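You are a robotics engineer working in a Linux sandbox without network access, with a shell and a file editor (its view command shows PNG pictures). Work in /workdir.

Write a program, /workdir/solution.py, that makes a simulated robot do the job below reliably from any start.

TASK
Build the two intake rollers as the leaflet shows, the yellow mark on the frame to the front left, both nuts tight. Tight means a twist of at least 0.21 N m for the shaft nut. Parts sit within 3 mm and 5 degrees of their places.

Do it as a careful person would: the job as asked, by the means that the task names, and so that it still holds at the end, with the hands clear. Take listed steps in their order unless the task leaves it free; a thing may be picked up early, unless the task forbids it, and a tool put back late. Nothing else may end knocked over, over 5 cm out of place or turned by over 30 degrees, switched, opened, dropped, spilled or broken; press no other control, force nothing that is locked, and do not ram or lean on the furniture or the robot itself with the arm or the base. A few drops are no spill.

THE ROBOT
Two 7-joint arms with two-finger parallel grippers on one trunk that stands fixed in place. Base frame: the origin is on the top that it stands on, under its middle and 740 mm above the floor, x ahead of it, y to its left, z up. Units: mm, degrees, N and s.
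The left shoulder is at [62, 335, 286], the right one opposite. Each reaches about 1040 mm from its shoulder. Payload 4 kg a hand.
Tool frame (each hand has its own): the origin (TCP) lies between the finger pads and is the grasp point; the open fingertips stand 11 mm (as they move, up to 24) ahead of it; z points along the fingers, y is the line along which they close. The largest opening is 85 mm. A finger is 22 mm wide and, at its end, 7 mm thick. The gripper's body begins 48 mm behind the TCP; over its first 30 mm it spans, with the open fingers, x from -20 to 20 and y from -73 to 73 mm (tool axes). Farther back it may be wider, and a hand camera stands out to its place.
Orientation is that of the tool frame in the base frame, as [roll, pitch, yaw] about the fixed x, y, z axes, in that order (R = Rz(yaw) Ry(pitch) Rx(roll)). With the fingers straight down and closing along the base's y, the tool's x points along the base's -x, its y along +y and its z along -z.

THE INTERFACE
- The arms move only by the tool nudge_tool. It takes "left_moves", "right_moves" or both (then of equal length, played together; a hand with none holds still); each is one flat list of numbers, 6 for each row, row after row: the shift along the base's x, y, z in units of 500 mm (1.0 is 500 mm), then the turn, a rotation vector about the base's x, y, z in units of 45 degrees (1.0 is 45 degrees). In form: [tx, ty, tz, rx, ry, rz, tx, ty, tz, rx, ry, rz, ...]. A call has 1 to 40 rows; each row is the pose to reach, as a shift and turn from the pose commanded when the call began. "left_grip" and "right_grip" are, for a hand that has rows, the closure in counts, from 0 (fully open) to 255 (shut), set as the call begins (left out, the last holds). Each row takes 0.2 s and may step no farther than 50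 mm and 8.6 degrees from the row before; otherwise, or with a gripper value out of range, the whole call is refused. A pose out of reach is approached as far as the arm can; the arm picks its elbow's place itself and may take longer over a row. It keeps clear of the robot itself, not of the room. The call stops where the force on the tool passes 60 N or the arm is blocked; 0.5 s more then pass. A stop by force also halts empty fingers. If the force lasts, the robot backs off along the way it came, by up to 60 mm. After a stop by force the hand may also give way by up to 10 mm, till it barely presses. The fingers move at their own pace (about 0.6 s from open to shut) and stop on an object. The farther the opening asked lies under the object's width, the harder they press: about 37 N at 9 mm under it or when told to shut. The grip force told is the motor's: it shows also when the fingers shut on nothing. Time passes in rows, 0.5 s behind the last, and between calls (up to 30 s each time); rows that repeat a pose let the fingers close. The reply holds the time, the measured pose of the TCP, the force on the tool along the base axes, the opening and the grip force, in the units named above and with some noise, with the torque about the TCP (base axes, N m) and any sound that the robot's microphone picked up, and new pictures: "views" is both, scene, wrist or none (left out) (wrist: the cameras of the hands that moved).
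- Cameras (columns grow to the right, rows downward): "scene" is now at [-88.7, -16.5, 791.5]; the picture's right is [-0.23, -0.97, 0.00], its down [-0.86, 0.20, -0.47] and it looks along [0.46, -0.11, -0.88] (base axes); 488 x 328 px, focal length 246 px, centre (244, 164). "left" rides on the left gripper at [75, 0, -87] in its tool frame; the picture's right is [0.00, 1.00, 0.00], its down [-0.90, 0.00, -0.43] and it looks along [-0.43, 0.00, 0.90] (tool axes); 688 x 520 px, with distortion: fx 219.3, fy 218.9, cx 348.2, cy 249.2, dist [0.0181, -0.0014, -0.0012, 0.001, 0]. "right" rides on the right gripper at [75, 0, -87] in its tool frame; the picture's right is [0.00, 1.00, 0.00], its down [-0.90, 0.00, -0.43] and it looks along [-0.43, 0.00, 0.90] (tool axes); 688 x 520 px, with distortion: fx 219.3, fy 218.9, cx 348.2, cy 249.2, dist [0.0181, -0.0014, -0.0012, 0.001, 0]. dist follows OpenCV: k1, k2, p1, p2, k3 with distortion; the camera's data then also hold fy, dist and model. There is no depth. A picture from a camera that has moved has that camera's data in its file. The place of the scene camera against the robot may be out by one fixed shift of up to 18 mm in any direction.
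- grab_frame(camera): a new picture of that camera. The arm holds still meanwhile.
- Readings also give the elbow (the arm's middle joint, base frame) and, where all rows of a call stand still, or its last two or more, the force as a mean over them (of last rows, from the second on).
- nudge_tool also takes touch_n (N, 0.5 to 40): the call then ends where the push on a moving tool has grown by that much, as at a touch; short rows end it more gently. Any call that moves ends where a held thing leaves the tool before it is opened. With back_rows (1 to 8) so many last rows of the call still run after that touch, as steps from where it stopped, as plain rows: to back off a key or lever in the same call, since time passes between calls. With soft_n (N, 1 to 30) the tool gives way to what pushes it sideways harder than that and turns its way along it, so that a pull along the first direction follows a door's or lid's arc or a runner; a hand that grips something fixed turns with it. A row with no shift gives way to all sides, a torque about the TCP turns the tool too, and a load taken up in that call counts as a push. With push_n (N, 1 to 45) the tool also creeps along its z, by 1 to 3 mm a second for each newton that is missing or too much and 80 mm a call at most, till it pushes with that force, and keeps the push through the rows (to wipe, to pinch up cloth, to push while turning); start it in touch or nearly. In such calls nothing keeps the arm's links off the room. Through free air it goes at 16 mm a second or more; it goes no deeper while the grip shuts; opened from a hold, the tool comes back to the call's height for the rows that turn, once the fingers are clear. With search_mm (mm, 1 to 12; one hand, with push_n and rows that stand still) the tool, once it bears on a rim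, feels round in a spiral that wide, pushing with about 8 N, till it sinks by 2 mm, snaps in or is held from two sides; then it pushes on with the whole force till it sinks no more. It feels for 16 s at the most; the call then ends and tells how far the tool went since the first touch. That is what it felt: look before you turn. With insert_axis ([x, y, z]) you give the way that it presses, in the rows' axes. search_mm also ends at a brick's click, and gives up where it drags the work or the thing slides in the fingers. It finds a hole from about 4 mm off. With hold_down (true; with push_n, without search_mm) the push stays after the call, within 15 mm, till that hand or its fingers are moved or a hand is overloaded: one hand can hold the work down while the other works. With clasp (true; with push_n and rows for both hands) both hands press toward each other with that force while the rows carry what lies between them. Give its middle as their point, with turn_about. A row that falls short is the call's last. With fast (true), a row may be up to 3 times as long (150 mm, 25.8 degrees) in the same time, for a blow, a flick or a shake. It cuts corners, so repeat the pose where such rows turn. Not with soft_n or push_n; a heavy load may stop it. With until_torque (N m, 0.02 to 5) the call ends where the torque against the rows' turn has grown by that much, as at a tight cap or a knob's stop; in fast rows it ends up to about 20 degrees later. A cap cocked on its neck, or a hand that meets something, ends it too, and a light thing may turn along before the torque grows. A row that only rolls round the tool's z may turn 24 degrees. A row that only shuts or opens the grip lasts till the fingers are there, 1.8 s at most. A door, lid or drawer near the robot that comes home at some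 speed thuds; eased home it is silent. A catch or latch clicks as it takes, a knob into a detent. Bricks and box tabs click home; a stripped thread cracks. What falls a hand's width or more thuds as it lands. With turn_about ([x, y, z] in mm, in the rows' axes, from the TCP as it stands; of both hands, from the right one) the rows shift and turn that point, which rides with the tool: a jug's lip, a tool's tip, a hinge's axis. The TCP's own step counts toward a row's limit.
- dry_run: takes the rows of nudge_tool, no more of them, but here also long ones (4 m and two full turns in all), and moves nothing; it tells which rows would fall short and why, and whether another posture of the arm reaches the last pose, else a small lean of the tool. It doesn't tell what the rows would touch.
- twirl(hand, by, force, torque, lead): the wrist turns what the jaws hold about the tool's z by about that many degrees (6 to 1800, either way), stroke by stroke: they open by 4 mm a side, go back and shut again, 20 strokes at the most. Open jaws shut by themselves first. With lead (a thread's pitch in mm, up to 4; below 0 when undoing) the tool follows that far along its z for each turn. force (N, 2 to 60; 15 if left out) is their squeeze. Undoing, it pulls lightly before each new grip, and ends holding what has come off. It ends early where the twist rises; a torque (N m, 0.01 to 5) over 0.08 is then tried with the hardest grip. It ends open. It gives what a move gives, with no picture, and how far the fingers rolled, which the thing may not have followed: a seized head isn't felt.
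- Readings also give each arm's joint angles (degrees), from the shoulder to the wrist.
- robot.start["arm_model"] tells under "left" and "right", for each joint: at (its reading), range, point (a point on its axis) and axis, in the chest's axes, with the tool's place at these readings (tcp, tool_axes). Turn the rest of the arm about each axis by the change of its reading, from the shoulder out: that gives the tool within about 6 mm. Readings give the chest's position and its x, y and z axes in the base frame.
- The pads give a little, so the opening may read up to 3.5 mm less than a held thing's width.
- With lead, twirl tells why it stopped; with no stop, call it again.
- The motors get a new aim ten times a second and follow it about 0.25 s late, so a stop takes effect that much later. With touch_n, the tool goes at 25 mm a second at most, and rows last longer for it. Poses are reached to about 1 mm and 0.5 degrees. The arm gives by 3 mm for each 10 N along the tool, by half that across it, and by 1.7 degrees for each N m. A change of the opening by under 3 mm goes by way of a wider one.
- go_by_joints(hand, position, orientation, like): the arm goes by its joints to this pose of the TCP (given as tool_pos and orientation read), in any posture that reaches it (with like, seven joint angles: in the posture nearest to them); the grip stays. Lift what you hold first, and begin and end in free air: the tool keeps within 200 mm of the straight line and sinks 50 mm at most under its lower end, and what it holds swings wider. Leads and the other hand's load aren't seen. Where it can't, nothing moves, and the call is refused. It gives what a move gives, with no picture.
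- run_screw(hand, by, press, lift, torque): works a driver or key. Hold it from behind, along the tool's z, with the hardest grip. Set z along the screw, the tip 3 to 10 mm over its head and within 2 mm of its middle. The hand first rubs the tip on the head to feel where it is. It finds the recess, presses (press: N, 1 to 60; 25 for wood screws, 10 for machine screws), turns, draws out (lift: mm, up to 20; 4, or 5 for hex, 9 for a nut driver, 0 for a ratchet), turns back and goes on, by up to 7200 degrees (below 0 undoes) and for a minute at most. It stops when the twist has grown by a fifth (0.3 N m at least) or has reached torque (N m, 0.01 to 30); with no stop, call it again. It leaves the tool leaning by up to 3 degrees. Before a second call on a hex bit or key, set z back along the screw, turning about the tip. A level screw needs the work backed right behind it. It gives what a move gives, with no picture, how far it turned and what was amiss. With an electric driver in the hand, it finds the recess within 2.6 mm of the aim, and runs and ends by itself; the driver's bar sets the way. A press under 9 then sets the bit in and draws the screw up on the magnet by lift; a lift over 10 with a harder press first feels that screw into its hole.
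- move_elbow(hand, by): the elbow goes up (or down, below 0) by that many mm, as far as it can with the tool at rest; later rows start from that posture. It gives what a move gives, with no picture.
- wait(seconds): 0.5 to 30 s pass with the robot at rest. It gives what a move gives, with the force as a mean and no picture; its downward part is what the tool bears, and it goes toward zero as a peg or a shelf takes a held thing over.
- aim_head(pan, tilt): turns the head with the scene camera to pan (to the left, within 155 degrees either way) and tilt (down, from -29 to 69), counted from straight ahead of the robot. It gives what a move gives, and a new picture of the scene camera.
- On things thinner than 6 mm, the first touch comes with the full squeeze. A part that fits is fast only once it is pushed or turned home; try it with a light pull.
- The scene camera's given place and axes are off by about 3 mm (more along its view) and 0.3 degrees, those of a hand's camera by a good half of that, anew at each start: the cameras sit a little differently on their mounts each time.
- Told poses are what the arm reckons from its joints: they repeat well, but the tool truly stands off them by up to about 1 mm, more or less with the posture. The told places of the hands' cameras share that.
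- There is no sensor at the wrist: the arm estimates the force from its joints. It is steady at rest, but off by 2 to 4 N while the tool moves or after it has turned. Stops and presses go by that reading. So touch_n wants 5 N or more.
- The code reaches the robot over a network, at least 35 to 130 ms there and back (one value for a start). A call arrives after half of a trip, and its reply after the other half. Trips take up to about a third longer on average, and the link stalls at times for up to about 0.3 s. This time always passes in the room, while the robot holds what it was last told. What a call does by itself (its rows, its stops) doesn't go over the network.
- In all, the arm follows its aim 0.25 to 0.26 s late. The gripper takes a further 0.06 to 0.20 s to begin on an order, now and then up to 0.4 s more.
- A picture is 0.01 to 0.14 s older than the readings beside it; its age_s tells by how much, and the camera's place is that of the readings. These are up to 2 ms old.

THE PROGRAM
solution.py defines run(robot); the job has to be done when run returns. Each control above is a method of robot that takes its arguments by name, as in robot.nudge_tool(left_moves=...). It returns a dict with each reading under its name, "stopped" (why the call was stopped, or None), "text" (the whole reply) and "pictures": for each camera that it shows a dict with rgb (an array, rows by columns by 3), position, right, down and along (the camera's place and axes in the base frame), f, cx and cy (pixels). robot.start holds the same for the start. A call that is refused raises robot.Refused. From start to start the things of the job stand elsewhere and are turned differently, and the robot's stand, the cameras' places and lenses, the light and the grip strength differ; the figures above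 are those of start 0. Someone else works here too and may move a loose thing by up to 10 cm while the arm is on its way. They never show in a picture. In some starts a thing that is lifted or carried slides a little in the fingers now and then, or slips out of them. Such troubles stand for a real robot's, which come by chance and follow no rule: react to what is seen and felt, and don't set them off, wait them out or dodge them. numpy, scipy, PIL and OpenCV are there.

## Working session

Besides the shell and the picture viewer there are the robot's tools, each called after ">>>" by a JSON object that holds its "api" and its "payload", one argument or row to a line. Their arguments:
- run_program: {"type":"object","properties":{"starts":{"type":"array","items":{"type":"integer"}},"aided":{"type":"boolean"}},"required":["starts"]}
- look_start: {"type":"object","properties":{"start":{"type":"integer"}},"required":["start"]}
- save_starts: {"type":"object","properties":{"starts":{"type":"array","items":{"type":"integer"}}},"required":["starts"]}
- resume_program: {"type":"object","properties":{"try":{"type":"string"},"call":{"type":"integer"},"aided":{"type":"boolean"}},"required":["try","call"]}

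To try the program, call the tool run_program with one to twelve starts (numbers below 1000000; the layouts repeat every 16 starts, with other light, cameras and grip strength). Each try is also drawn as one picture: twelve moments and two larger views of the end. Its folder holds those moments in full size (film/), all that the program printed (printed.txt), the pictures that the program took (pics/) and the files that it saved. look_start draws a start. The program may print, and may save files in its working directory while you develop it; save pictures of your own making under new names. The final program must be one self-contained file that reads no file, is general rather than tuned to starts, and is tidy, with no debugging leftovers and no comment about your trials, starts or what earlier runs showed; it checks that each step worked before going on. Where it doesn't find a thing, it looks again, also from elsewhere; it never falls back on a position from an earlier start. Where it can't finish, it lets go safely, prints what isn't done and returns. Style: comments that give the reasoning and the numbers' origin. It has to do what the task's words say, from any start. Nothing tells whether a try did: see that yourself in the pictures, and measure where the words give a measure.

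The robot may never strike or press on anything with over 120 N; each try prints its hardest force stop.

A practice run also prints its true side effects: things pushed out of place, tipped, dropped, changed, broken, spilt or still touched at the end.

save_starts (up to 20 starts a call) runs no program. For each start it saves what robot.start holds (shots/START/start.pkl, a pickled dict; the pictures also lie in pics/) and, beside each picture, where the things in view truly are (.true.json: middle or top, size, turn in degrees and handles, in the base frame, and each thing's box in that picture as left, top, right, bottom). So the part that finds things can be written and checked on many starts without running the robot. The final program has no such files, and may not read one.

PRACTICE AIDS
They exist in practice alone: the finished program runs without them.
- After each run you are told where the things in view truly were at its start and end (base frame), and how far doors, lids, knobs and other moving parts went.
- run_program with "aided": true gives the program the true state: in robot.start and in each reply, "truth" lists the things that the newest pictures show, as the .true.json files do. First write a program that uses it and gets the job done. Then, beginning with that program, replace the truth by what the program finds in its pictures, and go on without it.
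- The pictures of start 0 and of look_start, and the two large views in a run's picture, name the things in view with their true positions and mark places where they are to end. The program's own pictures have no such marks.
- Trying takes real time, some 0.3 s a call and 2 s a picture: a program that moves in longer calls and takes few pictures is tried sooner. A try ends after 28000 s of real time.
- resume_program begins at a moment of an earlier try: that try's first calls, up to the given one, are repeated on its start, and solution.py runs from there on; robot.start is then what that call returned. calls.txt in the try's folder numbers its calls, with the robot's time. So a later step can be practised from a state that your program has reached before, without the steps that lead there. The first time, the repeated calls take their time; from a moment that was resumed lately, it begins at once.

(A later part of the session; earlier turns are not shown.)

>>> {"api": "run_program", "payload": {
  "starts": [20,21,22,23,24,25,26,27]
}}

```text
start 20: the program ran to its end; ended at 503 s after 279 calls; force stops 0; side effects: none; picture: runs/017_start20/film.png
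truly, at the start (base frame, mm): long spacer middle [141.0, -294.0, 13.0], turned 124.0 degrees; green intake wheel middle [329.0, -330.0, 21.0], turned -136.0 degrees; short spacer middle [613.0, 93.0, 18.0], turned -139.0 degrees; orange intake wheel middle [759.0, 329.0, 10.0], turned 124.0 degrees; short spacer middle [651.0, -64.0, 18.0], turned -140.0 degrees; green intake wheel middle [804.0, 53.0, 16.0], turned -55.0 degrees; short spacer middle [141.0, -255.0, 11.0], turned 138.0 degrees; short spacer middle [731.0, -39.0, 6.0], turned -144.0 degrees; orange intake wheel middle [431.0, -296.0, 21.0], turned -13.0 degrees; short spacer middle [281.0, -233.0, 18.0], turned 108.0 degrees; green intake wheel middle [161.0, -112.0, 16.0], turned -84.0 degrees; short spacer middle [619.0, 260.0, 18.0], turned 132.0 degrees; orange intake wheel middle [586.0, -134.0, 21.0], turned 102.0 degrees; long spacer middle [599.0, 210.0, 24.0], turned 53.0 degrees; side plate middle [233.0, -255.0, 26.0], turned 135.0 degrees; shaft nut middle [682.0, 293.0, 19.0], turned 45.0 degrees
truly, at the end (base frame, mm): green intake wheel middle [445.0, -42.0, 63.0], turned -134.0 degrees; orange intake wheel middle [445.0, -42.0, 95.0], turned 105.0 degrees; green intake wheel middle [445.0, -43.0, 126.0], turned -75.0 degrees; short spacer middle [524.0, 36.0, 98.0], turned -93.0 degrees; orange intake wheel middle [523.0, 35.0, 114.0], turned 44.0 degrees; green intake wheel middle [523.0, 35.0, 82.0], turned -135.0 degrees; short spacer middle [446.0, -43.0, 111.0], turned 110.0 degrees; orange intake wheel middle [523.0, 35.0, 51.0], turned 106.0 degrees; long spacer middle [599.0, 210.0, 24.0], turned 53.0 degrees; side plate middle [233.0, -255.0, 26.0], turned 135.0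 degrees; shaft nut middle [682.0, 293.0, 19.0], turned 45.0 degrees; shaft nut middle [759.0, 240.0, 19.0], turned 170.0 degrees
green: the part left the fingers
short: the arm fell short of a pose
EXC Trouble('the arm fell short of a pose')

start 21: the program ran to its end; ended at 812 s after 443 calls; force stops 0; side effects: none; picture: runs/017_start21/film.png
truly, at the start (base frame, mm): long spacer middle [418.0, -139.0, 24.0], turned 37.0 degrees; green intake wheel middle [655.0, -32.0, 21.0], turned -75.0 degrees; short spacer middle [412.0, -334.0, 6.0], turned -53.0 degrees; orange intake wheel middle [796.0, 213.0, 21.0], turned -147.0 degrees; short spacer middle [554.0, 350.0, 6.0], turned -27.0 degrees; green intake wheel middle [556.0, 216.0, 21.0], turned 36.0 degrees; short spacer middle [261.0, -127.0, 18.0], turned -98.0 degrees; short spacer middle [738.0, 360.0, 6.0], turned 109.0 degrees; orange intake wheel middle [337.0, -155.0, 21.0], turned -162.0 degrees; short spacer middle [481.0, -120.0, 18.0], turned 64.0 degrees; green intake wheel middle [166.0, -129.0, 19.0], turned -106.0 degrees; short spacer middle [800.0, 83.0, 18.0], turned -49.0 degrees; orange intake wheel middle [611.0, 83.0, 21.0], turned 7.0 degrees; long spacer middle [709.0, 276.0, 24.0], turned -175.0 degrees; side plate middle [233.0, -255.0, 26.0], turned 135.0 degrees; shaft nut middle [682.0, 320.0, 19.0], turned 11.0 degrees
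truly, at the end (base frame, mm): green intake wheel middle [446.0, -42.0, 126.0], turned -75.0 degrees; short spacer middle [445.0, -42.0, 142.0], turned -25.0 degrees; orange intake wheel middle [445.0, -42.0, 95.0], turned 165.0 degrees; green intake wheel middle [446.0, -42.0, 63.0], turned -15.0 degrees; orange intake wheel middle [523.0, 36.0, 51.0], turned -135.0 degrees; green intake wheel middle [523.0, 36.0, 82.0], turned -15.0 degrees; orange intake wheel middle [523.0, 36.0, 114.0], turned -15.0 degrees; long spacer middle [709.0, 276.0, 24.0], turned -175.0 degrees; side plate middle [233.0, -255.0, 26.0], turned 135.0 degrees; shaft nut middle [682.0, 320.0, 19.0], turned 11.0 degrees; shaft nut middle [735.0, 240.0, 19.0], turned 45.0 degrees; intake frame middle [484.0, -3.0, 90.0], turned 45.0 degrees; intake kit board middle [499.0, -18.0, 11.0], turned 45.0 degrees; intake leaflet middle [267.0, 206.0, 133.0], turned 51.0 degrees
long: the part is never where it was seen
green: the fingers did not close on the part
short: the ring does not go onto the hexagon
long: no hand finds a clear way to it
long: no hand finds a clear way to it
long: no hand finds a clear way to it
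long: no hand finds a clear way to it
long: no hand finds a clear way to it
long: no hand finds a clear way to it
EXC Trouble('gave up')

start 22: the program ran to its end; ended at 26 s after 15 calls; force stops 0; side effects: none; picture: runs/017_start22/film.png
truly, at the start (base frame, mm): long spacer middle [356.0, -205.0, 24.0], turned 116.0 degrees; green intake wheel middle [431.0, -279.0, 21.0], turned -58.0 degrees; short spacer middle [477.0, 138.0, 18.0], turned -139.0 degrees; orange intake wheel middle [834.0, 167.0, 21.0], turned 131.0 degrees; short spacer middle [623.0, 306.0, 18.0], turned 130.0 degrees; green intake wheel middle [708.0, 40.0, 21.0], turned -72.0 degrees; short spacer middle [314.0, -243.0, 18.0], turned 104.0 degrees; short spacer middle [565.0, -46.0, 18.0], turned 29.0 degrees; orange intake wheel middle [151.0, -301.0, 10.0], turned -37.0 degrees; short spacer middle [351.0, -286.0, 18.0], turned 143.0 degrees; green intake wheel middle [228.0, -85.0, 21.0], turned -141.0 degrees; short spacer middle [611.0, 96.0, 18.0], turned 40.0 degrees; orange intake wheel middle [545.0, -105.0, 21.0], turned -144.0 degrees; long spacer middle [607.0, -67.0, 24.0], turned -62.0 degrees; side plate middle [233.0, -255.0, 26.0], turned 135.0 degrees; shaft nut middle [682.0, 293.0, 19.0], turned 45.0 degrees
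truly, at the end (base frame, mm): long spacer middle [356.0, -205.0, 24.0], turned 116.0 degrees; green intake wheel middle [431.0, -279.0, 21.0], turned -58.0 degrees; short spacer middle [477.0, 138.0, 18.0], turned -139.0 degrees; short spacer middle [623.0, 306.0, 18.0], turned 130.0 degrees; green intake wheel middle [708.0, 40.0, 21.0], turned -72.0 degrees; short spacer middle [314.0, -243.0, 18.0], turned 104.0 degrees; short spacer middle [565.0, -46.0, 18.0], turned 29.0 degrees; orange intake wheel middle [151.0, -301.0, 10.0], turned -37.0 degrees; short spacer middle [351.0, -286.0, 18.0], turned 143.0 degrees; green intake wheel middle [228.0, -85.0, 21.0], turned -141.0 degrees; short spacer middle [611.0, 96.0, 18.0], turned 40.0 degrees; orange intake wheel middle [545.0, -105.0, 21.0], turned -144.0 degrees; long spacer middle [607.0, -67.0, 24.0], turned -62.0 degrees; side plate middle [233.0, -255.0, 26.0], turned 135.0 degrees; shaft nut middle [682.0, 293.0, 19.0], turned 45.0 degrees; shaft nut middle [735.0, 240.0, 19.0], turned 45.0 degrees
EXC Trouble('the frame is not in sight')

start 23: the program ran to its end; ended at 510 s after 300 calls; force stops 0; side effects: none; picture: runs/017_start23/film.png
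truly, at the start (base frame, mm): long spacer middle [644.0, 43.0, 24.0], turned 52.0 degrees; green intake wheel middle [505.0, -102.0, 21.0], turned -176.0 degrees; short spacer middle [594.0, 159.0, 18.0], turned -64.0 degrees; orange intake wheel middle [384.0, 232.0, 21.0], turned 34.0 degrees; short spacer middle [534.0, 510.0, 6.0], turned 83.0 degrees; green intake wheel middle [672.0, 333.0, 19.0], turned 149.0 degrees; short spacer middle [646.0, -39.0, 18.0], turned 165.0 degrees; short spacer middle [326.0, 392.0, 6.0], turned 64.0 degrees; orange intake wheel middle [655.0, -240.0, 21.0], turned 15.0 degrees; short spacer middle [611.0, -357.0, 6.0], turned -73.0 degrees; green intake wheel middle [350.0, -185.0, 17.0], turned 29.0 degrees; short spacer middle [555.0, 286.0, 18.0], turned -25.0 degrees; orange intake wheel middle [670.0, 223.0, 20.0], turned -18.0 degrees; long spacer middle [576.0, 391.0, 24.0], turned -143.0 degrees; side plate middle [495.0, -265.0, 26.0], turned -180.0 degrees; shaft nut middle [443.0, 458.0, 19.0], turned -29.0 degrees
truly, at the end (base frame, mm): green intake wheel middle [495.0, 35.0, 63.0], turned -149.0 degrees; orange intake wheel middle [495.0, 145.0, 51.0], turned -30.0 degrees; green intake wheel middle [495.0, 145.0, 82.0], turned 90.0 degrees; orange intake wheel middle [495.0, 35.0, 95.0], turned 30.0 degrees; green intake wheel middle [495.0, 35.0, 126.0], turned 30.0 degrees; orange intake wheel middle [495.0, 145.0, 114.0], turned -30.0 degrees; long spacer middle [495.0, 145.0, 136.0], turned -142.0 degrees; side plate middle [495.0, -265.0, 26.0], turned -180.0 degrees; shaft nut middle [443.0, 458.0, 19.0], turned -29.0 degrees; shaft nut middle [500.0, 440.0, 19.0], turned 90.0 degrees; intake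 frame middle [495.0, 90.0, 90.0], turned 90.0 degrees; intake kit board middle [515.0, 90.0, 11.0], turned 90.0 degrees; intake leaflet middle [192.0, 39.0, 133.0], turned 91.0 degrees
EXC SystemError('limit')

start 24: the program ran to its end; ended at 444 s after 249 calls; force stops 0; side effects: none; picture: runs/017_start24/film.png
truly, at the start (base frame, mm): long spacer middle [650.0, -229.0, 24.0], turned 2.0 degrees; green intake wheel middle [661.0, -430.0, 21.0], turned -12.0 degrees; short spacer middle [390.0, -13.0, 18.0], turned -141.0 degrees; orange intake wheel middle [512.0, 75.0, 21.0], turned 129.0 degrees; short spacer middle [676.0, -26.0, 6.0], turned -139.0 degrees; green intake wheel middle [385.0, 151.0, 21.0], turned 54.0 degrees; short spacer middle [620.0, -121.0, 18.0], turned 124.0 degrees; short spacer middle [636.0, 154.0, 18.0], turned -131.0 degrees; orange intake wheel middle [541.0, -315.0, 21.0], turned 147.0 degrees; short spacer middle [639.0, -174.0, 18.0], turned -137.0 degrees; green intake wheel middle [391.0, -376.0, 21.0], turned 136.0 degrees; short spacer middle [565.0, 264.0, 18.0], turned -2.0 degrees; orange intake wheel middle [660.0, 50.0, 21.0], turned -72.0 degrees; long spacer middle [379.0, 268.0, 24.0], turned 104.0 degrees; side plate middle [495.0, -465.0, 26.0], turned -180.0 degrees; shaft nut middle [425.0, 240.0, 19.0], turned 90.0 degrees
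truly, at the end (base frame, mm): orange intake wheel middle [512.0, 75.0, 21.0], turned 129.0 degrees; short spacer middle [676.0, -26.0, 6.0], turned -139.0 degrees; short spacer middle [495.0, -55.0, 35.0], turned 153.0 degrees; short spacer middle [495.0, -55.0, 66.0], turned -144.0 degrees; orange intake wheel middle [495.0, -55.0, 51.0], turned 149.0 degrees; green intake wheel middle [495.0, -55.0, 82.0], turned -150.0 degrees; short spacer middle [611.0, 197.0, 18.0], turned -1.0 degrees; long spacer middle [379.0, 268.0, 24.0], turned 104.0 degrees; shaft nut middle [425.0, 240.0, 19.0], turned 90.0 degrees; shaft nut middle [476.0, 245.0, 19.0], turned 157.0 degrees; intake leaflet middle [196.0, -38.0, 133.0], turned 98.0 degrees; intake frame middle [495.0, -110.0, 90.0], turned 90.0 degrees
short: the fingers did not close on the part
short: no hand finds a clear way to it
short: no hand finds a clear way to it
short: no hand finds a clear way to it
short: no hand finds a clear way to it
short: no hand finds a clear way to it
EXC Trouble('gave up')

start 25: the program ran to its end; ended at 553 s after 302 calls; force stops 0; side effects: none; picture: runs/017_start25/film.png
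truly, at the start (base frame, mm): long spacer middle [418.0, -195.0, 24.0], turned 122.0 degrees; green intake wheel middle [556.0, -169.0, 21.0], turned 21.0 degrees; short spacer middle [455.0, -300.0, 11.0], turned -139.0 degrees; orange intake wheel middle [616.0, 340.0, 16.0], turned 53.0 degrees; short spacer middle [762.0, 51.0, 18.0], turned 178.0 degrees; green intake wheel middle [738.0, 363.0, 10.0], turned -159.0 degrees; short spacer middle [157.0, -151.0, 18.0], turned -176.0 degrees; short spacer middle [711.0, 199.0, 18.0], turned -38.0 degrees; orange intake wheel middle [303.0, -181.0, 21.0], turned 25.0 degrees; short spacer middle [325.0, -318.0, 18.0], turned 174.0 degrees; green intake wheel middle [266.0, -68.0, 21.0], turned 112.0 degrees; short spacer middle [460.0, 145.0, 18.0], turned -141.0 degrees; orange intake wheel middle [627.0, -62.0, 21.0], turned 25.0 degrees; long spacer middle [658.0, 134.0, 24.0], turned -61.0 degrees; side plate middle [233.0, -255.0, 26.0], turned 135.0 degrees; shaft nut middle [702.0, 288.0, 19.0], turned 70.0 degrees
truly, at the end (base frame, mm): long spacer middle [418.0, -195.0, 24.0], turned 122.0 degrees; green intake wheel middle [446.0, -43.0, 63.0], turned 45.0 degrees; short spacer middle [455.0, -300.0, 11.0], turned -139.0 degrees; orange intake wheel middle [616.0, 340.0, 16.0], turned 53.0 degrees; green intake wheel middle [738.0, 363.0, 10.0], turned -159.0 degrees; short spacer middle [523.0, 35.0, 66.0], turned -149.0 degrees; short spacer middle [765.0, 162.0, 18.0], turned -24.0 degrees; orange intake wheel middle [446.0, -43.0, 95.0], turned 105.0 degrees; short spacer middle [445.0, -42.0, 111.0], turned 141.0 degrees; green intake wheel middle [523.0, 35.0, 82.0], turned 165.0 degrees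; short spacer middle [446.0, -42.0, 79.0], turned -174.0 degrees; orange intake wheel middle [523.0, 35.0, 51.0], turned 45.0 degrees; side plate middle [233.0, -255.0, 26.0], turned 135.0 degrees; shaft nut middle [702.0, 288.0, 19.0], turned 70.0 degrees; shaft nut middle [757.0, 240.0, 19.0], turned -54.0 degrees; intake frame middle [484.0, -4.0, 90.0], turned 45.0 degrees
long: no hand finds a clear way to it
short: the fingers did not close on the part
short: the part is never where it was seen
short: no hand finds a clear way to it
short: no hand finds a clear way to it
short: no hand finds a clear way to it
short: no hand finds a clear way to it
short: no hand finds a clear way to it
EXC Trouble('gave up')

start 26: the program ran to its end; ended at 608 s after 346 calls; force stops 0; side effects: none; picture: runs/017_start26/film.png
truly, at the start (base frame, mm): long spacer middle [371.0, -323.0, 24.0], turned -96.0 degrees; green intake wheel middle [593.0, -126.0, 21.0], turned -37.0 degrees; orange intake wheel middle [632.0, 116.0, 21.0], turned 127.0 degrees; short spacer middle [589.0, 306.0, 6.0], turned 135.0 degrees; green intake wheel middle [546.0, 172.0, 21.0], turned -101.0 degrees; short spacer middle [618.0, -64.0, 18.0], turned -75.0 degrees; short spacer middle [683.0, -9.0, 18.0], turned 109.0 degrees; orange intake wheel middle [469.0, -272.0, 18.0], turned 55.0 degrees; short spacer middle [520.0, -108.0, 18.0], turned -95.0 degrees; green intake wheel middle [296.0, -185.0, 21.0], turned -7.0 degrees; short spacer middle [806.0, 184.0, 18.0], turned -111.0 degrees; orange intake wheel middle [753.0, 13.0, 18.0], turned -54.0 degrees; long spacer middle [814.0, 129.0, 24.0], turned -159.0 degrees; side plate middle [233.0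, -255.0, 26.0], turned 135.0 degrees; shaft nut middle [682.0, 293.0, 19.0], turned 45.0 degrees; shaft nut middle [735.0, 240.0, 19.0], turned 45.0 degrees
truly, at the end (base frame, mm): long spacer middle [524.0, 35.0, 136.0], turned -94.0 degrees; green intake wheel middle [445.0, -42.0, 63.0], turned -15.0 degrees; orange intake wheel middle [523.0, 35.0, 51.0], turned 165.0 degrees; short spacer middle [446.0, -43.0, 142.0], turned 66.0 degrees; green intake wheel middle [523.0, 35.0, 82.0], turned 105.0 degrees; orange intake wheel middle [446.0, -43.0, 95.0], turned 105.0 degrees; green intake wheel middle [446.0, -42.0, 126.0], turned -14.0 degrees; orange intake wheel middle [523.0, 35.0, 114.0], turned -135.0 degrees; side plate middle [233.0, -255.0, 26.0], turned 135.0 degrees; intake frame middle [484.0, -4.0, 90.0], turned 45.0 degrees; intake kit board middle [499.0, -18.0, 11.0], turned 45.0 degrees; intake leaflet middle [317.0, 233.0, 133.0], turned 47.0 degrees
green: go_by_joints was refused: it found no way there; nothing moved
orange: the ring binds on the shaft
orange: go_by_joints was refused: it found no way there; nothing moved
orange: go_by_joints was refused: it found no way there; nothing moved
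orange: go_by_joints was refused: it found no way there; nothing moved
EXC SystemError('limit')

start 27: the program ran to its end; ended at 434 s after 256 calls; force stops 0; side effects: ir short b0 is still touched; picture: runs/017_start27/film.png
truly, at the start (base frame, mm): long spacer middle [330.0, -292.0, 24.0], turned 47.0 degrees; green intake wheel middle [250.0, -67.0, 21.0], turned -135.0 degrees; short spacer middle [438.0, -265.0, 18.0], turned -56.0 degrees; orange intake wheel middle [724.0, 66.0, 21.0], turned -151.0 degrees; short spacer middle [675.0, 4.0, 18.0], turned 41.0 degrees; green intake wheel middle [587.0, 141.0, 21.0], turned 137.0 degrees; short spacer middle [140.0, -253.0, 6.0], turned 63.0 degrees; short spacer middle [733.0, -16.0, 6.0], turned -68.0 degrees; orange intake wheel middle [531.0, -215.0, 17.0], turned -27.0 degrees; short spacer middle [505.0, -150.0, 18.0], turned -107.0 degrees; green intake wheel middle [194.0, -309.0, 16.0], turned -114.0 degrees; orange intake wheel middle [583.0, -34.0, 21.0], turned -137.0 degrees; long spacer middle [735.0, 333.0, 13.0], turned -90.0 degrees; side plate middle [233.0, -255.0, 26.0], turned 135.0 degrees; shaft nut middle [682.0, 293.0, 19.0], turned 45.0 degrees; shaft nut middle [723.0, 264.0, 19.0], turned 170.0 degrees
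truly, at the end (base frame, mm): green intake wheel middle [445.0, -43.0, 63.0], turned -135.0 degrees; orange intake wheel middle [724.0, 66.0, 21.0], turned -151.0 degrees; green intake wheel middle [523.0, 35.0, 82.0], turned 165.0 degrees; short spacer middle [840.0, -46.0, 354.0], turned -113.0 degrees; orange intake wheel middle [446.0, -42.0, 95.0], turned -15.0 degrees; green intake wheel middle [194.0, -309.0, 16.0], turned -114.0 degrees; short spacer middle [695.0, -62.0, 11.0], turned 42.0 degrees; orange intake wheel middle [523.0, 35.0, 51.0], turned -135.0 degrees; side plate middle [233.0, -255.0, 26.0], turned 135.0 degrees
short: the ring binds on the shaft
short: the stud is not where it should be
short: go_by_joints was refused: it found no way there; nothing moved
short: go_by_joints was refused: it found no way there; nothing moved
short: the stud is not where it should be
short: go_by_joints was refused: it found no way there; nothing moved
EXC Trouble('gave up')
```

```bash
cd /workdir && ls && ls src dev && wc -l src/* && cat src/a_geom.py src/b_view.py
```

```text
dev
pics
runs
shots
solution.py
src
start0
dev:
B.pkl
W.pkl
a.png
b.png
base.py
build.py
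c.png
cam.py
data.py
ed.py
exp1.py
lib.py
log.sh
mk.sh
mock.py
mont.py
ov0.png
ov1.png
ov2.py
overview.py
rp.py
t1.py
t2.py
t3.py
t4.py
t5.py
t6.py
t7.py
tail.py

src:
a_geom.py
b_view.py
c_fixed.py
d_shape.py
e_bench.py
f_arm.py
g_plan.py
h_build.py
  125 src/a_geom.py
  202 src/b_view.py
  131 src/c_fixed.py
   87 src/d_shape.py
  364 src/e_bench.py
  204 src/f_arm.py
  289 src/g_plan.py
  407 src/h_build.py
 1809 total
"""Build the two intake rollers of the leaflet.

The hands survey the table and a small model of it is kept (board, frame, leaflet, loose parts). Each ring is then
taken with the tool leaning so that the hand camera looks straight down its bore, measured in the fingers, set on its
shaft and led down it. Rings that lie, lean or sit in a tight corner are first stood upright on the board. The side
plate and the two nuts follow. Lengths are in mm, angles in degrees, everything in the base frame unless said.
"""
from functools import cached_property
from itertools import product

import cv2
import numpy as np
from scipy import ndimage
from scipy.spatial.transform import Rotation

# ---------------------------------------------------------------------------------------------------------------------
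# The kit, as measured in close pictures. Board and frame axes: x to their front (label, yellow mark), y along them.
# ---------------------------------------------------------------------------------------------------------------------

# Leaflet steps 2 to 8, from the bottom: (shaft at the yellow mark, other shaft). Step 9 is the plate, 10 the nuts.
STEPS = [('long', 'short'), ('green', 'orange'), ('short', 'short'), ('orange', 'green'),
         ('short', 'short'), ('green', 'orange'), ('short', 'long')]
JOBS = [(kind, shaft) for kinds in STEPS for shaft, kind in enumerate(kinds)] + [('plate', 0), ('nut', 0), ('nut', 1)]
KIT = {'green': 3, 'orange': 3, 'plate': 1, 'nut': 2, 'short': 6, 'long': 2}
WHEELS = ('green', 'orange')
RADIUS = {'green': 25.2, 'orange': 25.2, 'short': 10.6, 'long': 10.6, 'nut': 14.3}
HEIGHT = {'green': 19.05, 'orange': 19.05, 'short': 12.7, 'long': 25.4, 'nut': 14.0, 'plate': 8.0}
BORE = {'short': 7.45, 'long': 7.45, 'nut': 4.0, 'plate': 4.25}
PLATE_HALF = (19.0, 75.0)
PLATE_HOLES = (-55.0, -22.0, 0.0, 22.0, 55.0)

TABLE, TABLE_HALF = (-210.0, 0.0), (400.0, 600.0)
BOARD_HALF, BOARD_TOP = (150.0, 398.0), 12.0
PEGS = [(75, s * y) for s in (-1, 1) for y in (140, 200, 260)] + [(-5, -285), (-5, 285), (-90, 350), (-15, 350)]
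PEG_RADIUS, PEG_TOP = 6.0, 21.0
RAILS, RAIL_HALF, RAIL_TOP = [(-53, -355), (13, -355)], (4.0, 24.0), 22.0
LABEL, LABEL_HALF = (138.0, 0.0), (8.0, 55.0)

FRAME_HALF, FRAME_TOP, SEAT_Z = (46.2, 93.0), 28.0, 29.0
MARK, MARK_HALF = (38.0, -55.0), (6.0, 15.0)
SHAFT_Y = (-55.0, 55.0)             # the corners of both hexagons point along the frame
LEDGE_Z, HEX_TOP = 147.0, 151.0      # foot and head of the hexagon's chamfer; a ring that is off catches at the foot
TIP_Z, TIP_RADIUS = 170.0, 2.9

# The leaflet's sheet leans back at 60 degrees; x is the way it faces, from the middle of its stand.
SHEET_HALF, SHEET_FOOT, SHEET_HEAD, SHEET_TOP = 210.0, 99.0, -52.0, 266.0
STAND_HALF = (100.0, 210.0)

UP = np.array([0.0, 0.0, 1.0])


class Trouble(Exception):
    """A step did not work out; the caller may try it another way."""


# ---------------------------------------------------------------------------------------------------------------------
# Poses (4 x 4 matrices)
# ---------------------------------------------------------------------------------------------------------------------

def turn(vector):
    return Rotation.from_rotvec(np.asarray(vector, float), degrees=True).as_matrix()


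def turn_vector(matrix):
    return Rotation.from_matrix(matrix).as_rotvec(degrees=True)


def rot_z(angle):
    c, s = np.cos(np.radians(angle)), np.sin(np.radians(angle))
    return np.array([[c, -s, 0], [s, c, 0], [0, 0, 1]])


def rot_y(angle):
    c, s = np.cos(np.radians(angle)), np.sin(np.radians(angle))
    return np.array([[c, 0, s], [0, 1, 0], [-s, 0, c]])


def pose(position=(0, 0, 0), rotation=None):
    out = np.eye(4)
    out[:3, 3] = position
    if rotation is not None:
        out[:3, :3] = rotation
    return out


def inverse(p):
    return pose(-p[:3, :3].T @ p[:3, 3], p[:3, :3].T)


def apply(p, points):
    return np.asarray(points, float) @ p[:3, :3].T + p[:3, 3]


def shifted(p, by):
    return pose(p[:3, 3] + by, p[:3, :3])


def yaw_of(p):
    return np.degrees(np.arctan2(p[1, 0], p[0, 0]))


def angle_between(a, b):
    return np.degrees(np.arccos(np.clip(a @ b, -1, 1)))


def tilt_of(p):
    return angle_between(p[:3, 2], UP)


def wrap(angle, period=360.0):
    return (angle + period / 2) % period - period / 2


def unit(v):
    return v / (np.linalg.norm(v, axis=-1, keepdims=True) + 1e-12)


def ramp(value, zero, one):
    return np.clip((value - zero) / (one - zero), 0, 1)


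def lattice(xs, ys, zs):
    return np.stack(np.meshgrid(xs, ys, zs, indexing='ij'), -1).reshape(-1, 3).astype(float)


# ---------------------------------------------------------------------------------------------------------------------
# Pictures, and fitting outlines to them
# ---------------------------------------------------------------------------------------------------------------------

WOOD = np.array([200.0, 160.0, 100.0])      # pictures are scaled so that the board has this colour


def sample(image, pixels, interpolation=cv2.INTER_LINEAR):
    """Values of an image at fractional pixels of any array shape."""
    flat = np.clip(pixels.reshape(-1, 2), -1e4, 1e4).astype(np.float32)
    count = len(flat)
    flat = np.resize(flat, (count // 256 + 1, 256, 2))      # remap wants a map with short sides
    values = cv2.remap(image, flat, None, interpolation, borderMode=cv2.BORDER_REPLICATE)
    return values.reshape((-1,) + image.shape[2:])[:count].reshape(pixels.shape[:-1] + image.shape[2:])


class View:
    """One picture with its camera. offset corrects the camera's told place, in the camera's own axes."""

    def __init__(self, picture, offset=(0, 0, 0), opening=None, camera=None):
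        self.rgb = np.asarray(picture['rgb'], np.float32)
        self.axes = unit(np.array([picture['right'], picture['down'], picture['along']], float))
        self.position = np.asarray(picture['position'], float) + np.asarray(offset, float) @ self.axes
        self.focal = np.array([picture['f'], picture.get('fy', picture['f'])], float)
        # The told centre counts from the picture's corner, array indices from the first pixel's middle.
        self.centre = np.array([picture['cx'], picture['cy']], float) - 0.5
        self.dist = np.array(picture.get('dist', np.zeros(5)), float)
        self.camera, self.opening = camera, opening         # its name, and the opening of the fingers in the picture
        self.gain = np.ones(3, np.float32)
        self.covered = np.zeros(self.rgb.shape[:2], np.uint8)

    def slopes(self, points):
        local = (np.asarray(points, float) - self.position) @ self.axes.T
        return np.clip(local[..., :2] / np.maximum(local[..., 2:], 1e-3), -2.2, 2.2)

    def project(self, points):
        xy = self.slopes(points)
        x, y = xy[..., 0], xy[..., 1]
        k1, k2, p1, p2, k3 = self.dist
        r2 = x * x + y * y
        scale = 1 + r2 * (k1 + r2 * (k2 + r2 * k3))
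        bent = np.stack([x * scale + 2 * p1 * x * y + p2 * (r2 + 2 * x * x),
                         y * scale + p1 * (r2 + 2 * y * y) + 2 * p2 * x * y], -1)
        return bent * self.focal + self.centre

    def cover(self, points):
        """Leave out what a convex thing with these points hides."""
        ahead = points[(points - self.position) @ self.axes[2] > 5]
        if len(ahead) > 2:
            cv2.fillConvexPoly(self.covered, cv2.convexHull(np.round(self.project(ahead)).astype(np.int32)), 1)

    def sees(self, points):
        """In the picture, not covered, and not behind this camera's own gripper (outlined in ray slopes)."""
        pixels = self.project(points)
        seen = ((pixels > 3) & (pixels < np.array(self.rgb.shape[1::-1]) - 4)).all(-1)
        seen &= sample(self.covered, pixels, cv2.INTER_NEAREST) == 0
        if self.opening is not None:
            xy = self.slopes(points)
            side, down = np.abs(xy[..., 0]), xy[..., 1]
            tip = 0.07 + 0.07 * (self.opening / 85) ** 2
            gap = self.opening / 250 - 0.02
            arms = (side > gap) & (side < gap + 0.14 + 1.5 * (down - tip)) & (down > tip)
            seen &= ~arms & (down < np.where(side > gap, 0.40, 0.58))
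        return seen

    def colours(self, points):
        return sample(self.rgb, self.project(points)) * self.gain

    @cached_property
    def edges(self):
        """Direction of the colour gradient as a doubled angle, so of either sign; of length near 1 on a clear edge."""
        gx, gy = (cv2.Sobel(self.rgb, -1, *order, scale=1 / 8) for order in ((1, 0), (0, 1)))
        xx, xy, yy = (gx * gx).mean(-1), (gx * gy).mean(-1), (gy * gy).mean(-1)
        return np.dstack([xx - yy, 2 * xy]) / (cv2.dilate(xx + yy, np.ones((3, 3))) + 30)[..., None]


def tints(rgb):
    """log(R/G) and log(G/B): they don't change with exposure, and a colour cast only shifts them."""
    logs = np.log(rgb + 5)
    return logs[..., 0] - logs[..., 1], logs[..., 1] - logs[..., 2]


def mean_over(views, points, measure, prior=0.3):
    """Mean of a colour measure over the views that see each point, drawn to zero where few do."""
    total, count = 0.0, prior
    for view in views:
        seen = view.sees(points)
        total, count = total + seen * measure(view.colours(points)), count + seen
    return total / count


def polygon(corners, z=0.0, step=2.0, closed=True):
    """Outline samples as rows of (point, direction), left out at the corners, where edges blur into each other."""
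    corners = np.array(corners, float)
    if corners.shape[1] == 2:
        corners = np.c_[corners, np.full(len(corners), z)]
    rows = []
    for a, b in zip(corners, np.roll(corners, -1, 0) if closed else corners[1:]):
        count = max(1, int(np.linalg.norm(b - a) / step) - 1)
        rows += [np.r_[a + (b - a) * (i + 1) / (count + 1), unit(b - a)] for i in range(count)]
    return np.array(rows)


def rectangle(half, z, step, middle=(0, 0)):
    return polygon(np.array([(1, 1), (-1, 1), (-1, -1), (1, -1)]) * half + middle, z, step)


def circle(radius, z, count, middle=(0, 0)):
    angle = np.arange(count) * 2 * np.pi / count
    c, s = np.cos(angle), np.sin(angle)
    return np.c_[radius * c + middle[0], radius * s + middle[1], np.full(count, z), -s, c, np.zeros(count)]


def in_picture(view, where, outline):
    """Pixels of an outline at a pose, and the unit normals there."""
    pixels = view.project(apply(where, outline[:, :3]))
    along = unit(view.project(apply(where, outline[:, :3] + 0.2 * outline[:, 3:6])) - pixels)
    return pixels, np.c_[-along[:, 1], along[:, 0]]


def edge_match(view, where, outline, shifts):
    """How well an outline lies on edges (-1 to 1), for each of some small shifts of its pose."""
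    if len(outline) < 6:
        return np.zeros(len(shifts))
    _, normals = in_picture(view, where, outline)
    doubled = np.c_[normals[:, 0] ** 2 - normals[:, 1] ** 2, 2 * normals[:, 0] * normals[:, 1]]
    pixels = view.project(apply(where, outline[:, :3]) + shifts[:, None])
    return (sample(view.edges, pixels) * doubled).sum(-1).mean(-1)


def edge_offsets(view, pixels, normals, reach, tint=None):
    """For each pixel, how far along its normal the best edge lies, and its contrast in grey levels a pixel.

    tint (weights of R, G, B) asks for edges where that mix falls outward; without it any change of colour counts.
    """
    steps = np.arange(-reach - 1, reach + 1.01, 0.5)
    profile = sample(view.rgb, pixels[:, None] + steps[:, None] * normals[:, None], cv2.INTER_CUBIC)
    change = (profile[:, :-2] - profile[:, 2:]) * view.gain
    strength = np.sqrt((change ** 2).mean(-1)) if tint is None else np.maximum(change @ tint, 0)
    steps = steps[2:-2]
    before, here, after = strength[:, :-2], strength[:, 1:-1], strength[:, 2:]
    peaks = np.where((here >= before) & (here >= after), here, 0)
    # Beyond a clear contrast, nearness decides between edges.
    best = np.argmax(peaks / (peaks + 12) * np.exp(-0.5 * (steps / reach) ** 2), 1)
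    rows = np.arange(len(best))
    a, b, c = before[rows, best], here[rows, best], after[rows, best]
    between = np.clip(0.25 * (c - a) / np.maximum(2 * b - a - c, 1e-3), -0.25, 0.25)
    return steps[best] + between, peaks[rows, best]


FLAT = (1, 1, 0, 0, 0, 1)       # freedoms of a fit: shifts along and turns about its three axes
SLIDE = (1, 1, 0, 0, 0, 0)
SHIFT = (1, 1, 1, 0, 0, 0)
LEVEL = (1, 1, 1, 0, 0, 1)
FREE = (1, 1, 1, 1, 1, 1)


def nudged(where, step):
    return pose(where[:3, 3] + step[:3], turn(step[3:]) @ where[:3, :3])


def fit_outline(views, where, outline_for, freedom, reaches, tint=None, axes=np.eye(3)):
    """Move a pose till its outline lies on the pictures' edges (robust Gauss-Newton, one round for each reach in px).

    outline_for(view, pose) gives the visible outline in the thing's own axes. Returns the pose and the share of the
    outline that has an edge right on it.
    """
    free = np.flatnonzero(freedom)
    share = 0.0
    for reach in reaches:
        slopes, offsets, contrasts = [], [], []
        for view in views:
            outline = outline_for(view, where)
            if len(outline) < 6:
                continue
            pixels, normals = in_picture(view, where, outline)
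            offset, contrast = edge_offsets(view, pixels, normals, reach, tint)
            points = apply(where, outline[:, :3])
            arms = np.radians(points - where[:3, 3])
            motions = np.stack([0 * arms + axes[:, i] if i < 3 else np.cross(axes[:, i - 3], arms) for i in free])
            slopes.append(((view.project(points + 0.1 * motions) - pixels) * normals).sum(-1).T / 0.1)
            offsets.append(offset)
            contrasts.append(contrast)
        if not slopes:
            return where, 0.0
        slope, offset, contrast = np.vstack(slopes), np.concatenate(offsets), np.concatenate(contrasts)
        trust = ramp(contrast, 2.5, 9.0)        # grain alone gives about 2.5
        step = np.zeros(6)
        for scale in (reach, reach / 2, max(0.4, reach / 4)):
            weight = trust / (1 + ((offset - slope @ step[free]) / scale) ** 2) ** 2
            normal = slope.T @ (slope * weight[:, None]) + 0.02 * np.eye(len(free))
            step[free] = np.linalg.solve(normal, slope.T @ (weight * offset))
        where = nudged(where, np.r_[axes @ step[:3], axes @ step[3:]])
        share = float(np.mean(trust * np.exp(-0.5 * ((offset - slope @ step[free]) / 0.6) ** 2)))
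    return where, share


def unhidden(outline):
    """outline_for of a fixed outline that only the gripper may hide."""
    return lambda view, where: outline[view.sees(apply(where, outline[:, :3]))]
```

```bash
cd /workdir && cat src/c_fixed.py src/d_shape.py
```

```text
# ---------------------------------------------------------------------------------------------------------------------
# Finding the board, the frame and the leaflet
# ---------------------------------------------------------------------------------------------------------------------

WOOD_EDGE = np.array([0.8, 0.0, -0.5])      # the mix of R, G, B that falls from the board's top to all around it


def best_rectangle(values, xs, ys, half, rim, yaws):
    """Pose of the rectangle whose inside stands out most from its rim in a map of values."""
    cell = xs[1] - xs[0]
    span = np.arange(-int((np.hypot(*half) + rim) / cell), int((np.hypot(*half) + rim) / cell) + 1) * cell
    offsets = lattice(span, span, [0])
    best = (-np.inf, None)
    for yaw in yaws:
        outside = (np.abs(offsets @ rot_z(yaw))[:, :2] - half).max(1).reshape(len(span), -1)
        inner, outer = outside < 0, (outside >= 0) & (outside < rim)
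        kernel = inner / inner.sum() - outer / outer.sum()
        score = cv2.filter2D(values.reshape(len(xs), -1), -1, kernel, borderType=cv2.BORDER_CONSTANT)
        i, j = np.unravel_index(score.argmax(), score.shape)
        if score[i, j] > best[0]:
            best = (score[i, j], pose((xs[i], ys[j], 0), rot_z(yaw)))
    return best[1]


def facing(views, where, patch, measure):
    """Of a pose and its half turn, the one under which the patch shows more of a colour measure."""
    choices = [where, where @ pose(rotation=rot_z(180))]
    return max(choices, key=lambda p: mean_over(views, apply(p, patch), measure).mean())


def yellowness(rgb):
    return tints(rgb)[1]


def find_board(views):
    """The board is the big rectangle of wood colour on the grey table; its white label marks its front."""
    xs, ys = np.arange(-100, 1100, 8.0), np.arange(-850, 850, 8.0)
    wood = mean_over(views, lattice(xs, ys, [BOARD_TOP]), lambda rgb: np.clip(yellowness(rgb), -0.1, 0.5))
    where = best_rectangle(wood, xs, ys, BOARD_HALF, 40, np.arange(-90, 90, 3))
    where, share = fit_outline(views, where, unhidden(rectangle(BOARD_HALF, BOARD_TOP, 12)), FLAT, (9, 5, 3, 2), WOOD_EDGE)
    if share < 0.2:
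        raise Trouble('the kit board is not in sight')
    label = lattice([LABEL[0] - 3, LABEL[0] + 3], np.linspace(-50, 50, 21), [BOARD_TOP])
    return facing(views, where, label, lambda rgb: rgb[..., 2])


def balance(view, board, otherwise):
    """Take colour cast and exposure out of a picture by the board's wood, or as in this camera's last picture."""
    points = apply(board, lattice(np.linspace(-140, 120, 14), np.linspace(-390, 390, 40), [BOARD_TOP]))
    view.gain = np.ones(3, np.float32)
    colours = view.colours(points[view.sees(points)])
    red, yellow = tints(colours * otherwise)
    colours = colours[(np.abs(red - 0.2) < 0.13) & (np.abs(yellow - 0.42) < 0.24)]
    view.gain = (WOOD / np.median(colours, 0) if len(colours) > 25 else otherwise).astype(np.float32)
    return view.gain


# The foot's edge runs the other way round, so that the yellower side is on the same hand as at the mark.
FRAME_OUTLINE = np.vstack([rectangle(FRAME_HALF, FRAME_TOP, 3) * (1, 1, 1, -1, -1, -1),
                           rectangle(MARK_HALF, FRAME_TOP, 2, MARK)])


def find_frame(views, board):
    """The frame's foot is the grey rectangle on the wood; the yellow mark tells which shaft is which."""
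    xs, ys = np.arange(-200, 200, 3.0), np.arange(-440, 440, 3.0)
    points = lattice(xs, ys, [FRAME_TOP])
    grey = mean_over(views, apply(board, points), lambda rgb: ramp(np.abs(yellowness(rgb) - 0.1), 0.3, 0.1))
    grey *= (np.abs(points[:, :2]) < BOARD_HALF).all(1)
    where = board @ best_rectangle(grey, xs, ys, FRAME_HALF, 20, np.arange(-90, 90, 3))
    where, _ = fit_outline(views, where, unhidden(rectangle(FRAME_HALF, FRAME_TOP, 4)), FLAT, (5, 3), -WOOD_EDGE)
    mark = lattice(MARK[0] + np.array([-3, 0, 3]), MARK[1] + np.linspace(-10, 10, 5), [FRAME_TOP])
    where = facing(views, where, mark, yellowness)
    where, share = fit_outline(views, where, unhidden(FRAME_OUTLINE), FLAT, (3, 2, 2), WOOD_EDGE)
    if share < 0.25:
        raise Trouble('the frame is not in sight')
    return where


SHEET = np.array([(SHEET_FOOT, -SHEET_HALF, 5.5), (SHEET_FOOT, SHEET_HALF, 5.5),
                  (SHEET_HEAD, SHEET_HALF, SHEET_TOP), (SHEET_HEAD, -SHEET_HALF, SHEET_TOP)])


def find_leaflet(views, board):
    """The leaflet stands behind the board. Its print makes it the one busy surface there, so search for the pose
    whose sheet covers the most detail, then settle it on its edges."""
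    across, upward = [a.reshape(-1, 1) for a in np.meshgrid(np.linspace(0.04, 0.96, 9), np.linspace(0.05, 0.85, 6))]
    face = SHEET[0] + across * (SHEET[1] - SHEET[0]) + upward * (SHEET[3] - SHEET[0])
    places = lattice(np.arange(-480, -200, 14), np.arange(-280, 281, 14), [0])
    yaws = np.arange(-40, 41, 5)
    points = apply(board, np.stack([places[:, None] + face @ rot_z(yaw).T for yaw in yaws]).reshape(-1, len(face), 3))
    edge = apply(board, rectangle(np.add(BOARD_HALF, 10), BOARD_TOP, 20)[:, :3])
    total, count = 0.0, 0.5
    for view in views:
        grey = cv2.GaussianBlur(np.log(view.rgb[..., 1] + 20), (0, 0), 1.0)
        detail = cv2.GaussianBlur(ramp(np.abs(grey - cv2.medianBlur(grey, 5)), 0.004, 0.02), (0, 0), 5.0)
        busy = ramp(detail, 0.02, 0.15) - 0.5
        outline = view.project(edge[view.sees(edge)]).astype(np.int32)
        if len(outline) > 2:
            cv2.fillConvexPoly(busy, cv2.convexHull(outline), -0.5)
        seen = view.sees(points)
        total, count = total + seen * sample(busy, view.project(points)), count + seen
    score = (total / count).mean(1)
    fits = []
    for index in np.argsort(-score)[:12:2]:
        guess = board @ pose(places[index % len(places)], rot_z(yaws[index // len(places)]))
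        fits.append(fit_outline(views, guess, unhidden(polygon(SHEET, step=10)), FLAT, (16, 12, 8, 5, 3, 2),
                                np.full(3, 1 / 3)))
    where, share = max(fits, key=lambda fit: fit[1])
    if share < 0.12:
        raise Trouble('the leaflet is not in sight')
    return where


def pad_outline(side):
    """Edges of a fully open finger's pad in tool axes: the grey carrier's side and the rubber face (22 x 37.5 mm)."""
    lines = [((11, 1.3, 5), (11, 1.3, -26)), ((11, 1.3, -26.5), (11, 7.5, -26.5)), ((10.5, 0.5, 8), (10.5, 7.5, 8)),
             ((6, 0, 11), (-6, 0, 11)), ((-11, 0, 5), (-11, 0, -22))]
    return np.vstack([polygon(np.add(line, (0, 42.6, 0)) * (1, side, 1), step=1, closed=False) for line in lines])


def mount_offset(pictures, tool):
    """Where a hand camera truly sits against its told place, from its own open fingers. The pictures are averaged,
    which washes the background out; tool is the pose at the last of them."""
    view = View(dict(pictures[-1], rgb=np.mean([picture['rgb'] for picture in pictures], 0)))
    outline = np.vstack([pad_outline(-1), pad_outline(1)])
    shifts = lattice(*[np.arange(-7, 7.1, 0.7)] * 3)
    guess = shifted(tool, shifts[edge_match(view, tool, outline[::2], shifts).argmax()])
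    seen, share = fit_outline([view], guess, lambda *_: outline, SHIFT, (2, 1.5, 1.5))
    return view.axes @ (tool[:3, 3] - seen[:3, 3]) if share > 0.4 else np.zeros(3)


# ---------------------------------------------------------------------------------------------------------------------
# What the parts look like
# ---------------------------------------------------------------------------------------------------------------------

def polar(radii, angles):
    return np.asarray(radii, float).reshape(-1, 1) * np.c_[np.cos(np.radians(angles)), np.sin(np.radians(angles))]


class Shape:
    """A part as a prism along z about its middle: a rim and holes, each an outline."""

    CELL, SPAN = 0.2, 80.0      # of the raster that tells where there is material

    def __init__(self, height, rim, holes):
        self.height, self.rim, self.section = height, rim, np.vstack([rim, *holes])
        solid = np.zeros((int(2 * self.SPAN / self.CELL),) * 2, np.uint8)
        for outline, value in [(rim, 1)] + [(hole, 0) for hole in holes]:
            cv2.fillPoly(solid, [self.cells(outline)], value)
        self.solid = cv2.erode(solid, np.ones((3, 3))) > 0

    def cells(self, points):
        return np.round((np.clip(points[..., :2], -79, 79) + self.SPAN) / self.CELL).astype(np.int32)

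    def outline(self, view, where):
        """The edges of both faces that the part itself doesn't hide, and the two lines where its side turns away."""
        eye = apply(inverse(where), view.position)
        lift = np.array([0, 0, np.copysign(self.height / 2, eye[2]), 0, 0, 0])
        rows = np.vstack([self.section + lift, self.section - lift])
        probes = rows[:, None, :3] + unit(eye - rows[:, None, :3]) * np.arange(1, 36, 1.5)[:, None]
        cells = self.cells(probes)
        hidden = (self.solid[cells[..., 1], cells[..., 0]] & (np.abs(probes[..., 2]) < self.height / 2)).any(1)
        near, far = ~hidden.reshape(2, -1)
        # A wall seen edge-on gives one edge in the picture, that against the background.
        pixels = view.project(apply(where, rows[:, :3])).reshape(2, -1, 2)
        merged = near & far & (np.linalg.norm(pixels[0] - pixels[1], axis=1) < 1.5)
        on_rim = np.arange(len(near)) < len(self.rim)
        sight = eye[:2] - self.rim[:, :2]
        faces = sight[:, 0] * self.rim[:, 4] > sight[:, 1] * self.rim[:, 3]
        turning = (self.rim + np.roll(self.rim, 1, 0))[faces != np.roll(faces, 1), :2] / 2
        count = int(self.height / 2 * np.linalg.norm(eye[:2]) / np.linalg.norm(eye))
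        sides = [(x, y, self.height * ((i + 0.5) / count - 0.5), 0, 0, 1) for x, y in turning for i in range(count)]
        rows = np.vstack([rows[np.r_[near & ~(merged & ~on_rim), far & ~(merged & on_rim)]], *sides])
        return rows[view.sees(apply(where, rows[:, :3]))]

    def corners(self, where):
        """Points on the rims of both faces."""
        rim = self.rim[::2, :3]
        return apply(where, np.vstack([rim + UP * self.height / 2, rim - UP * self.height / 2]))


def wheel_shape():
    """x points to a corner of the bore. The six windows between the slanted spokes have five corners each."""
    window = np.array([(11.7, -49.2), (21.4, -28.4), (21.4, -4.2), (21.35, 17.8), (12.0, -7.5)])
    holes = [polygon(polar(window[:, 0], window[:, 1] + angle), step=2.2) for angle in range(0, 360, 60)]
    bore = polygon(polar(7.45, np.arange(0, 360, 60)), step=1.5)
    return Shape(HEIGHT['green'], circle(RADIUS['green'], 0, 60), holes + [bore])


def plate_shape():
    corner = 12.0
    middles = np.array([(1, 1), (-1, 1), (-1, -1), (1, -1)]) * np.subtract(PLATE_HALF, corner)
    rim = np.vstack([middle + polar(corner, 90 * i + np.array([0, 30, 60, 90])) for i, middle in enumerate(middles)])
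    return Shape(HEIGHT['plate'], polygon(rim, step=3), [circle(BORE['plate'], 0, 16, (0, y)) for y in PLATE_HOLES])


SHAPES = {kind: Shape(HEIGHT[kind], circle(RADIUS[kind], 0, 36), [circle(BORE[kind], 0, 24)])
          for kind in ('short', 'long', 'nut')}
SHAPES.update(green=wheel_shape(), orange=wheel_shape(), plate=plate_shape())


def likeness(kind, rgb, ground):
    """How much a colour looks like a part of that kind (0 to 1). Black and white count against the ground's colour,
    since glare and shade change the grey table by more than they differ from it."""
    red, yellow = tints(rgb)
    if kind == 'green':
        return ramp(red, -0.15, -0.35) * ramp(yellow, 0.15, 0.35)
    if kind == 'orange':
        return ramp(red, 0.30, 0.42) * ramp(red - 0.5 * yellow, -0.06, 0.06)
    if kind == 'plate':
        return ramp(yellow, -0.15, -0.4)
    if kind == 'nut':
        return ramp(yellow, 0.62, 0.85) * ramp(red, 0.08, 0.18) * ramp(red - 0.5 * yellow, 0.0, -0.1)
    if kind == 'short':
        return ramp(rgb.max(-1) / ground.max(-1), 0.8, 0.55) * ramp(np.abs(red - 0.15), 0.4, 0.25)
    return ramp(rgb[..., 2] / ground[..., 2], 1.12, 1.4) * ramp(np.hypot(red - 0.06, yellow - 0.12), 0.3, 0.18)
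```

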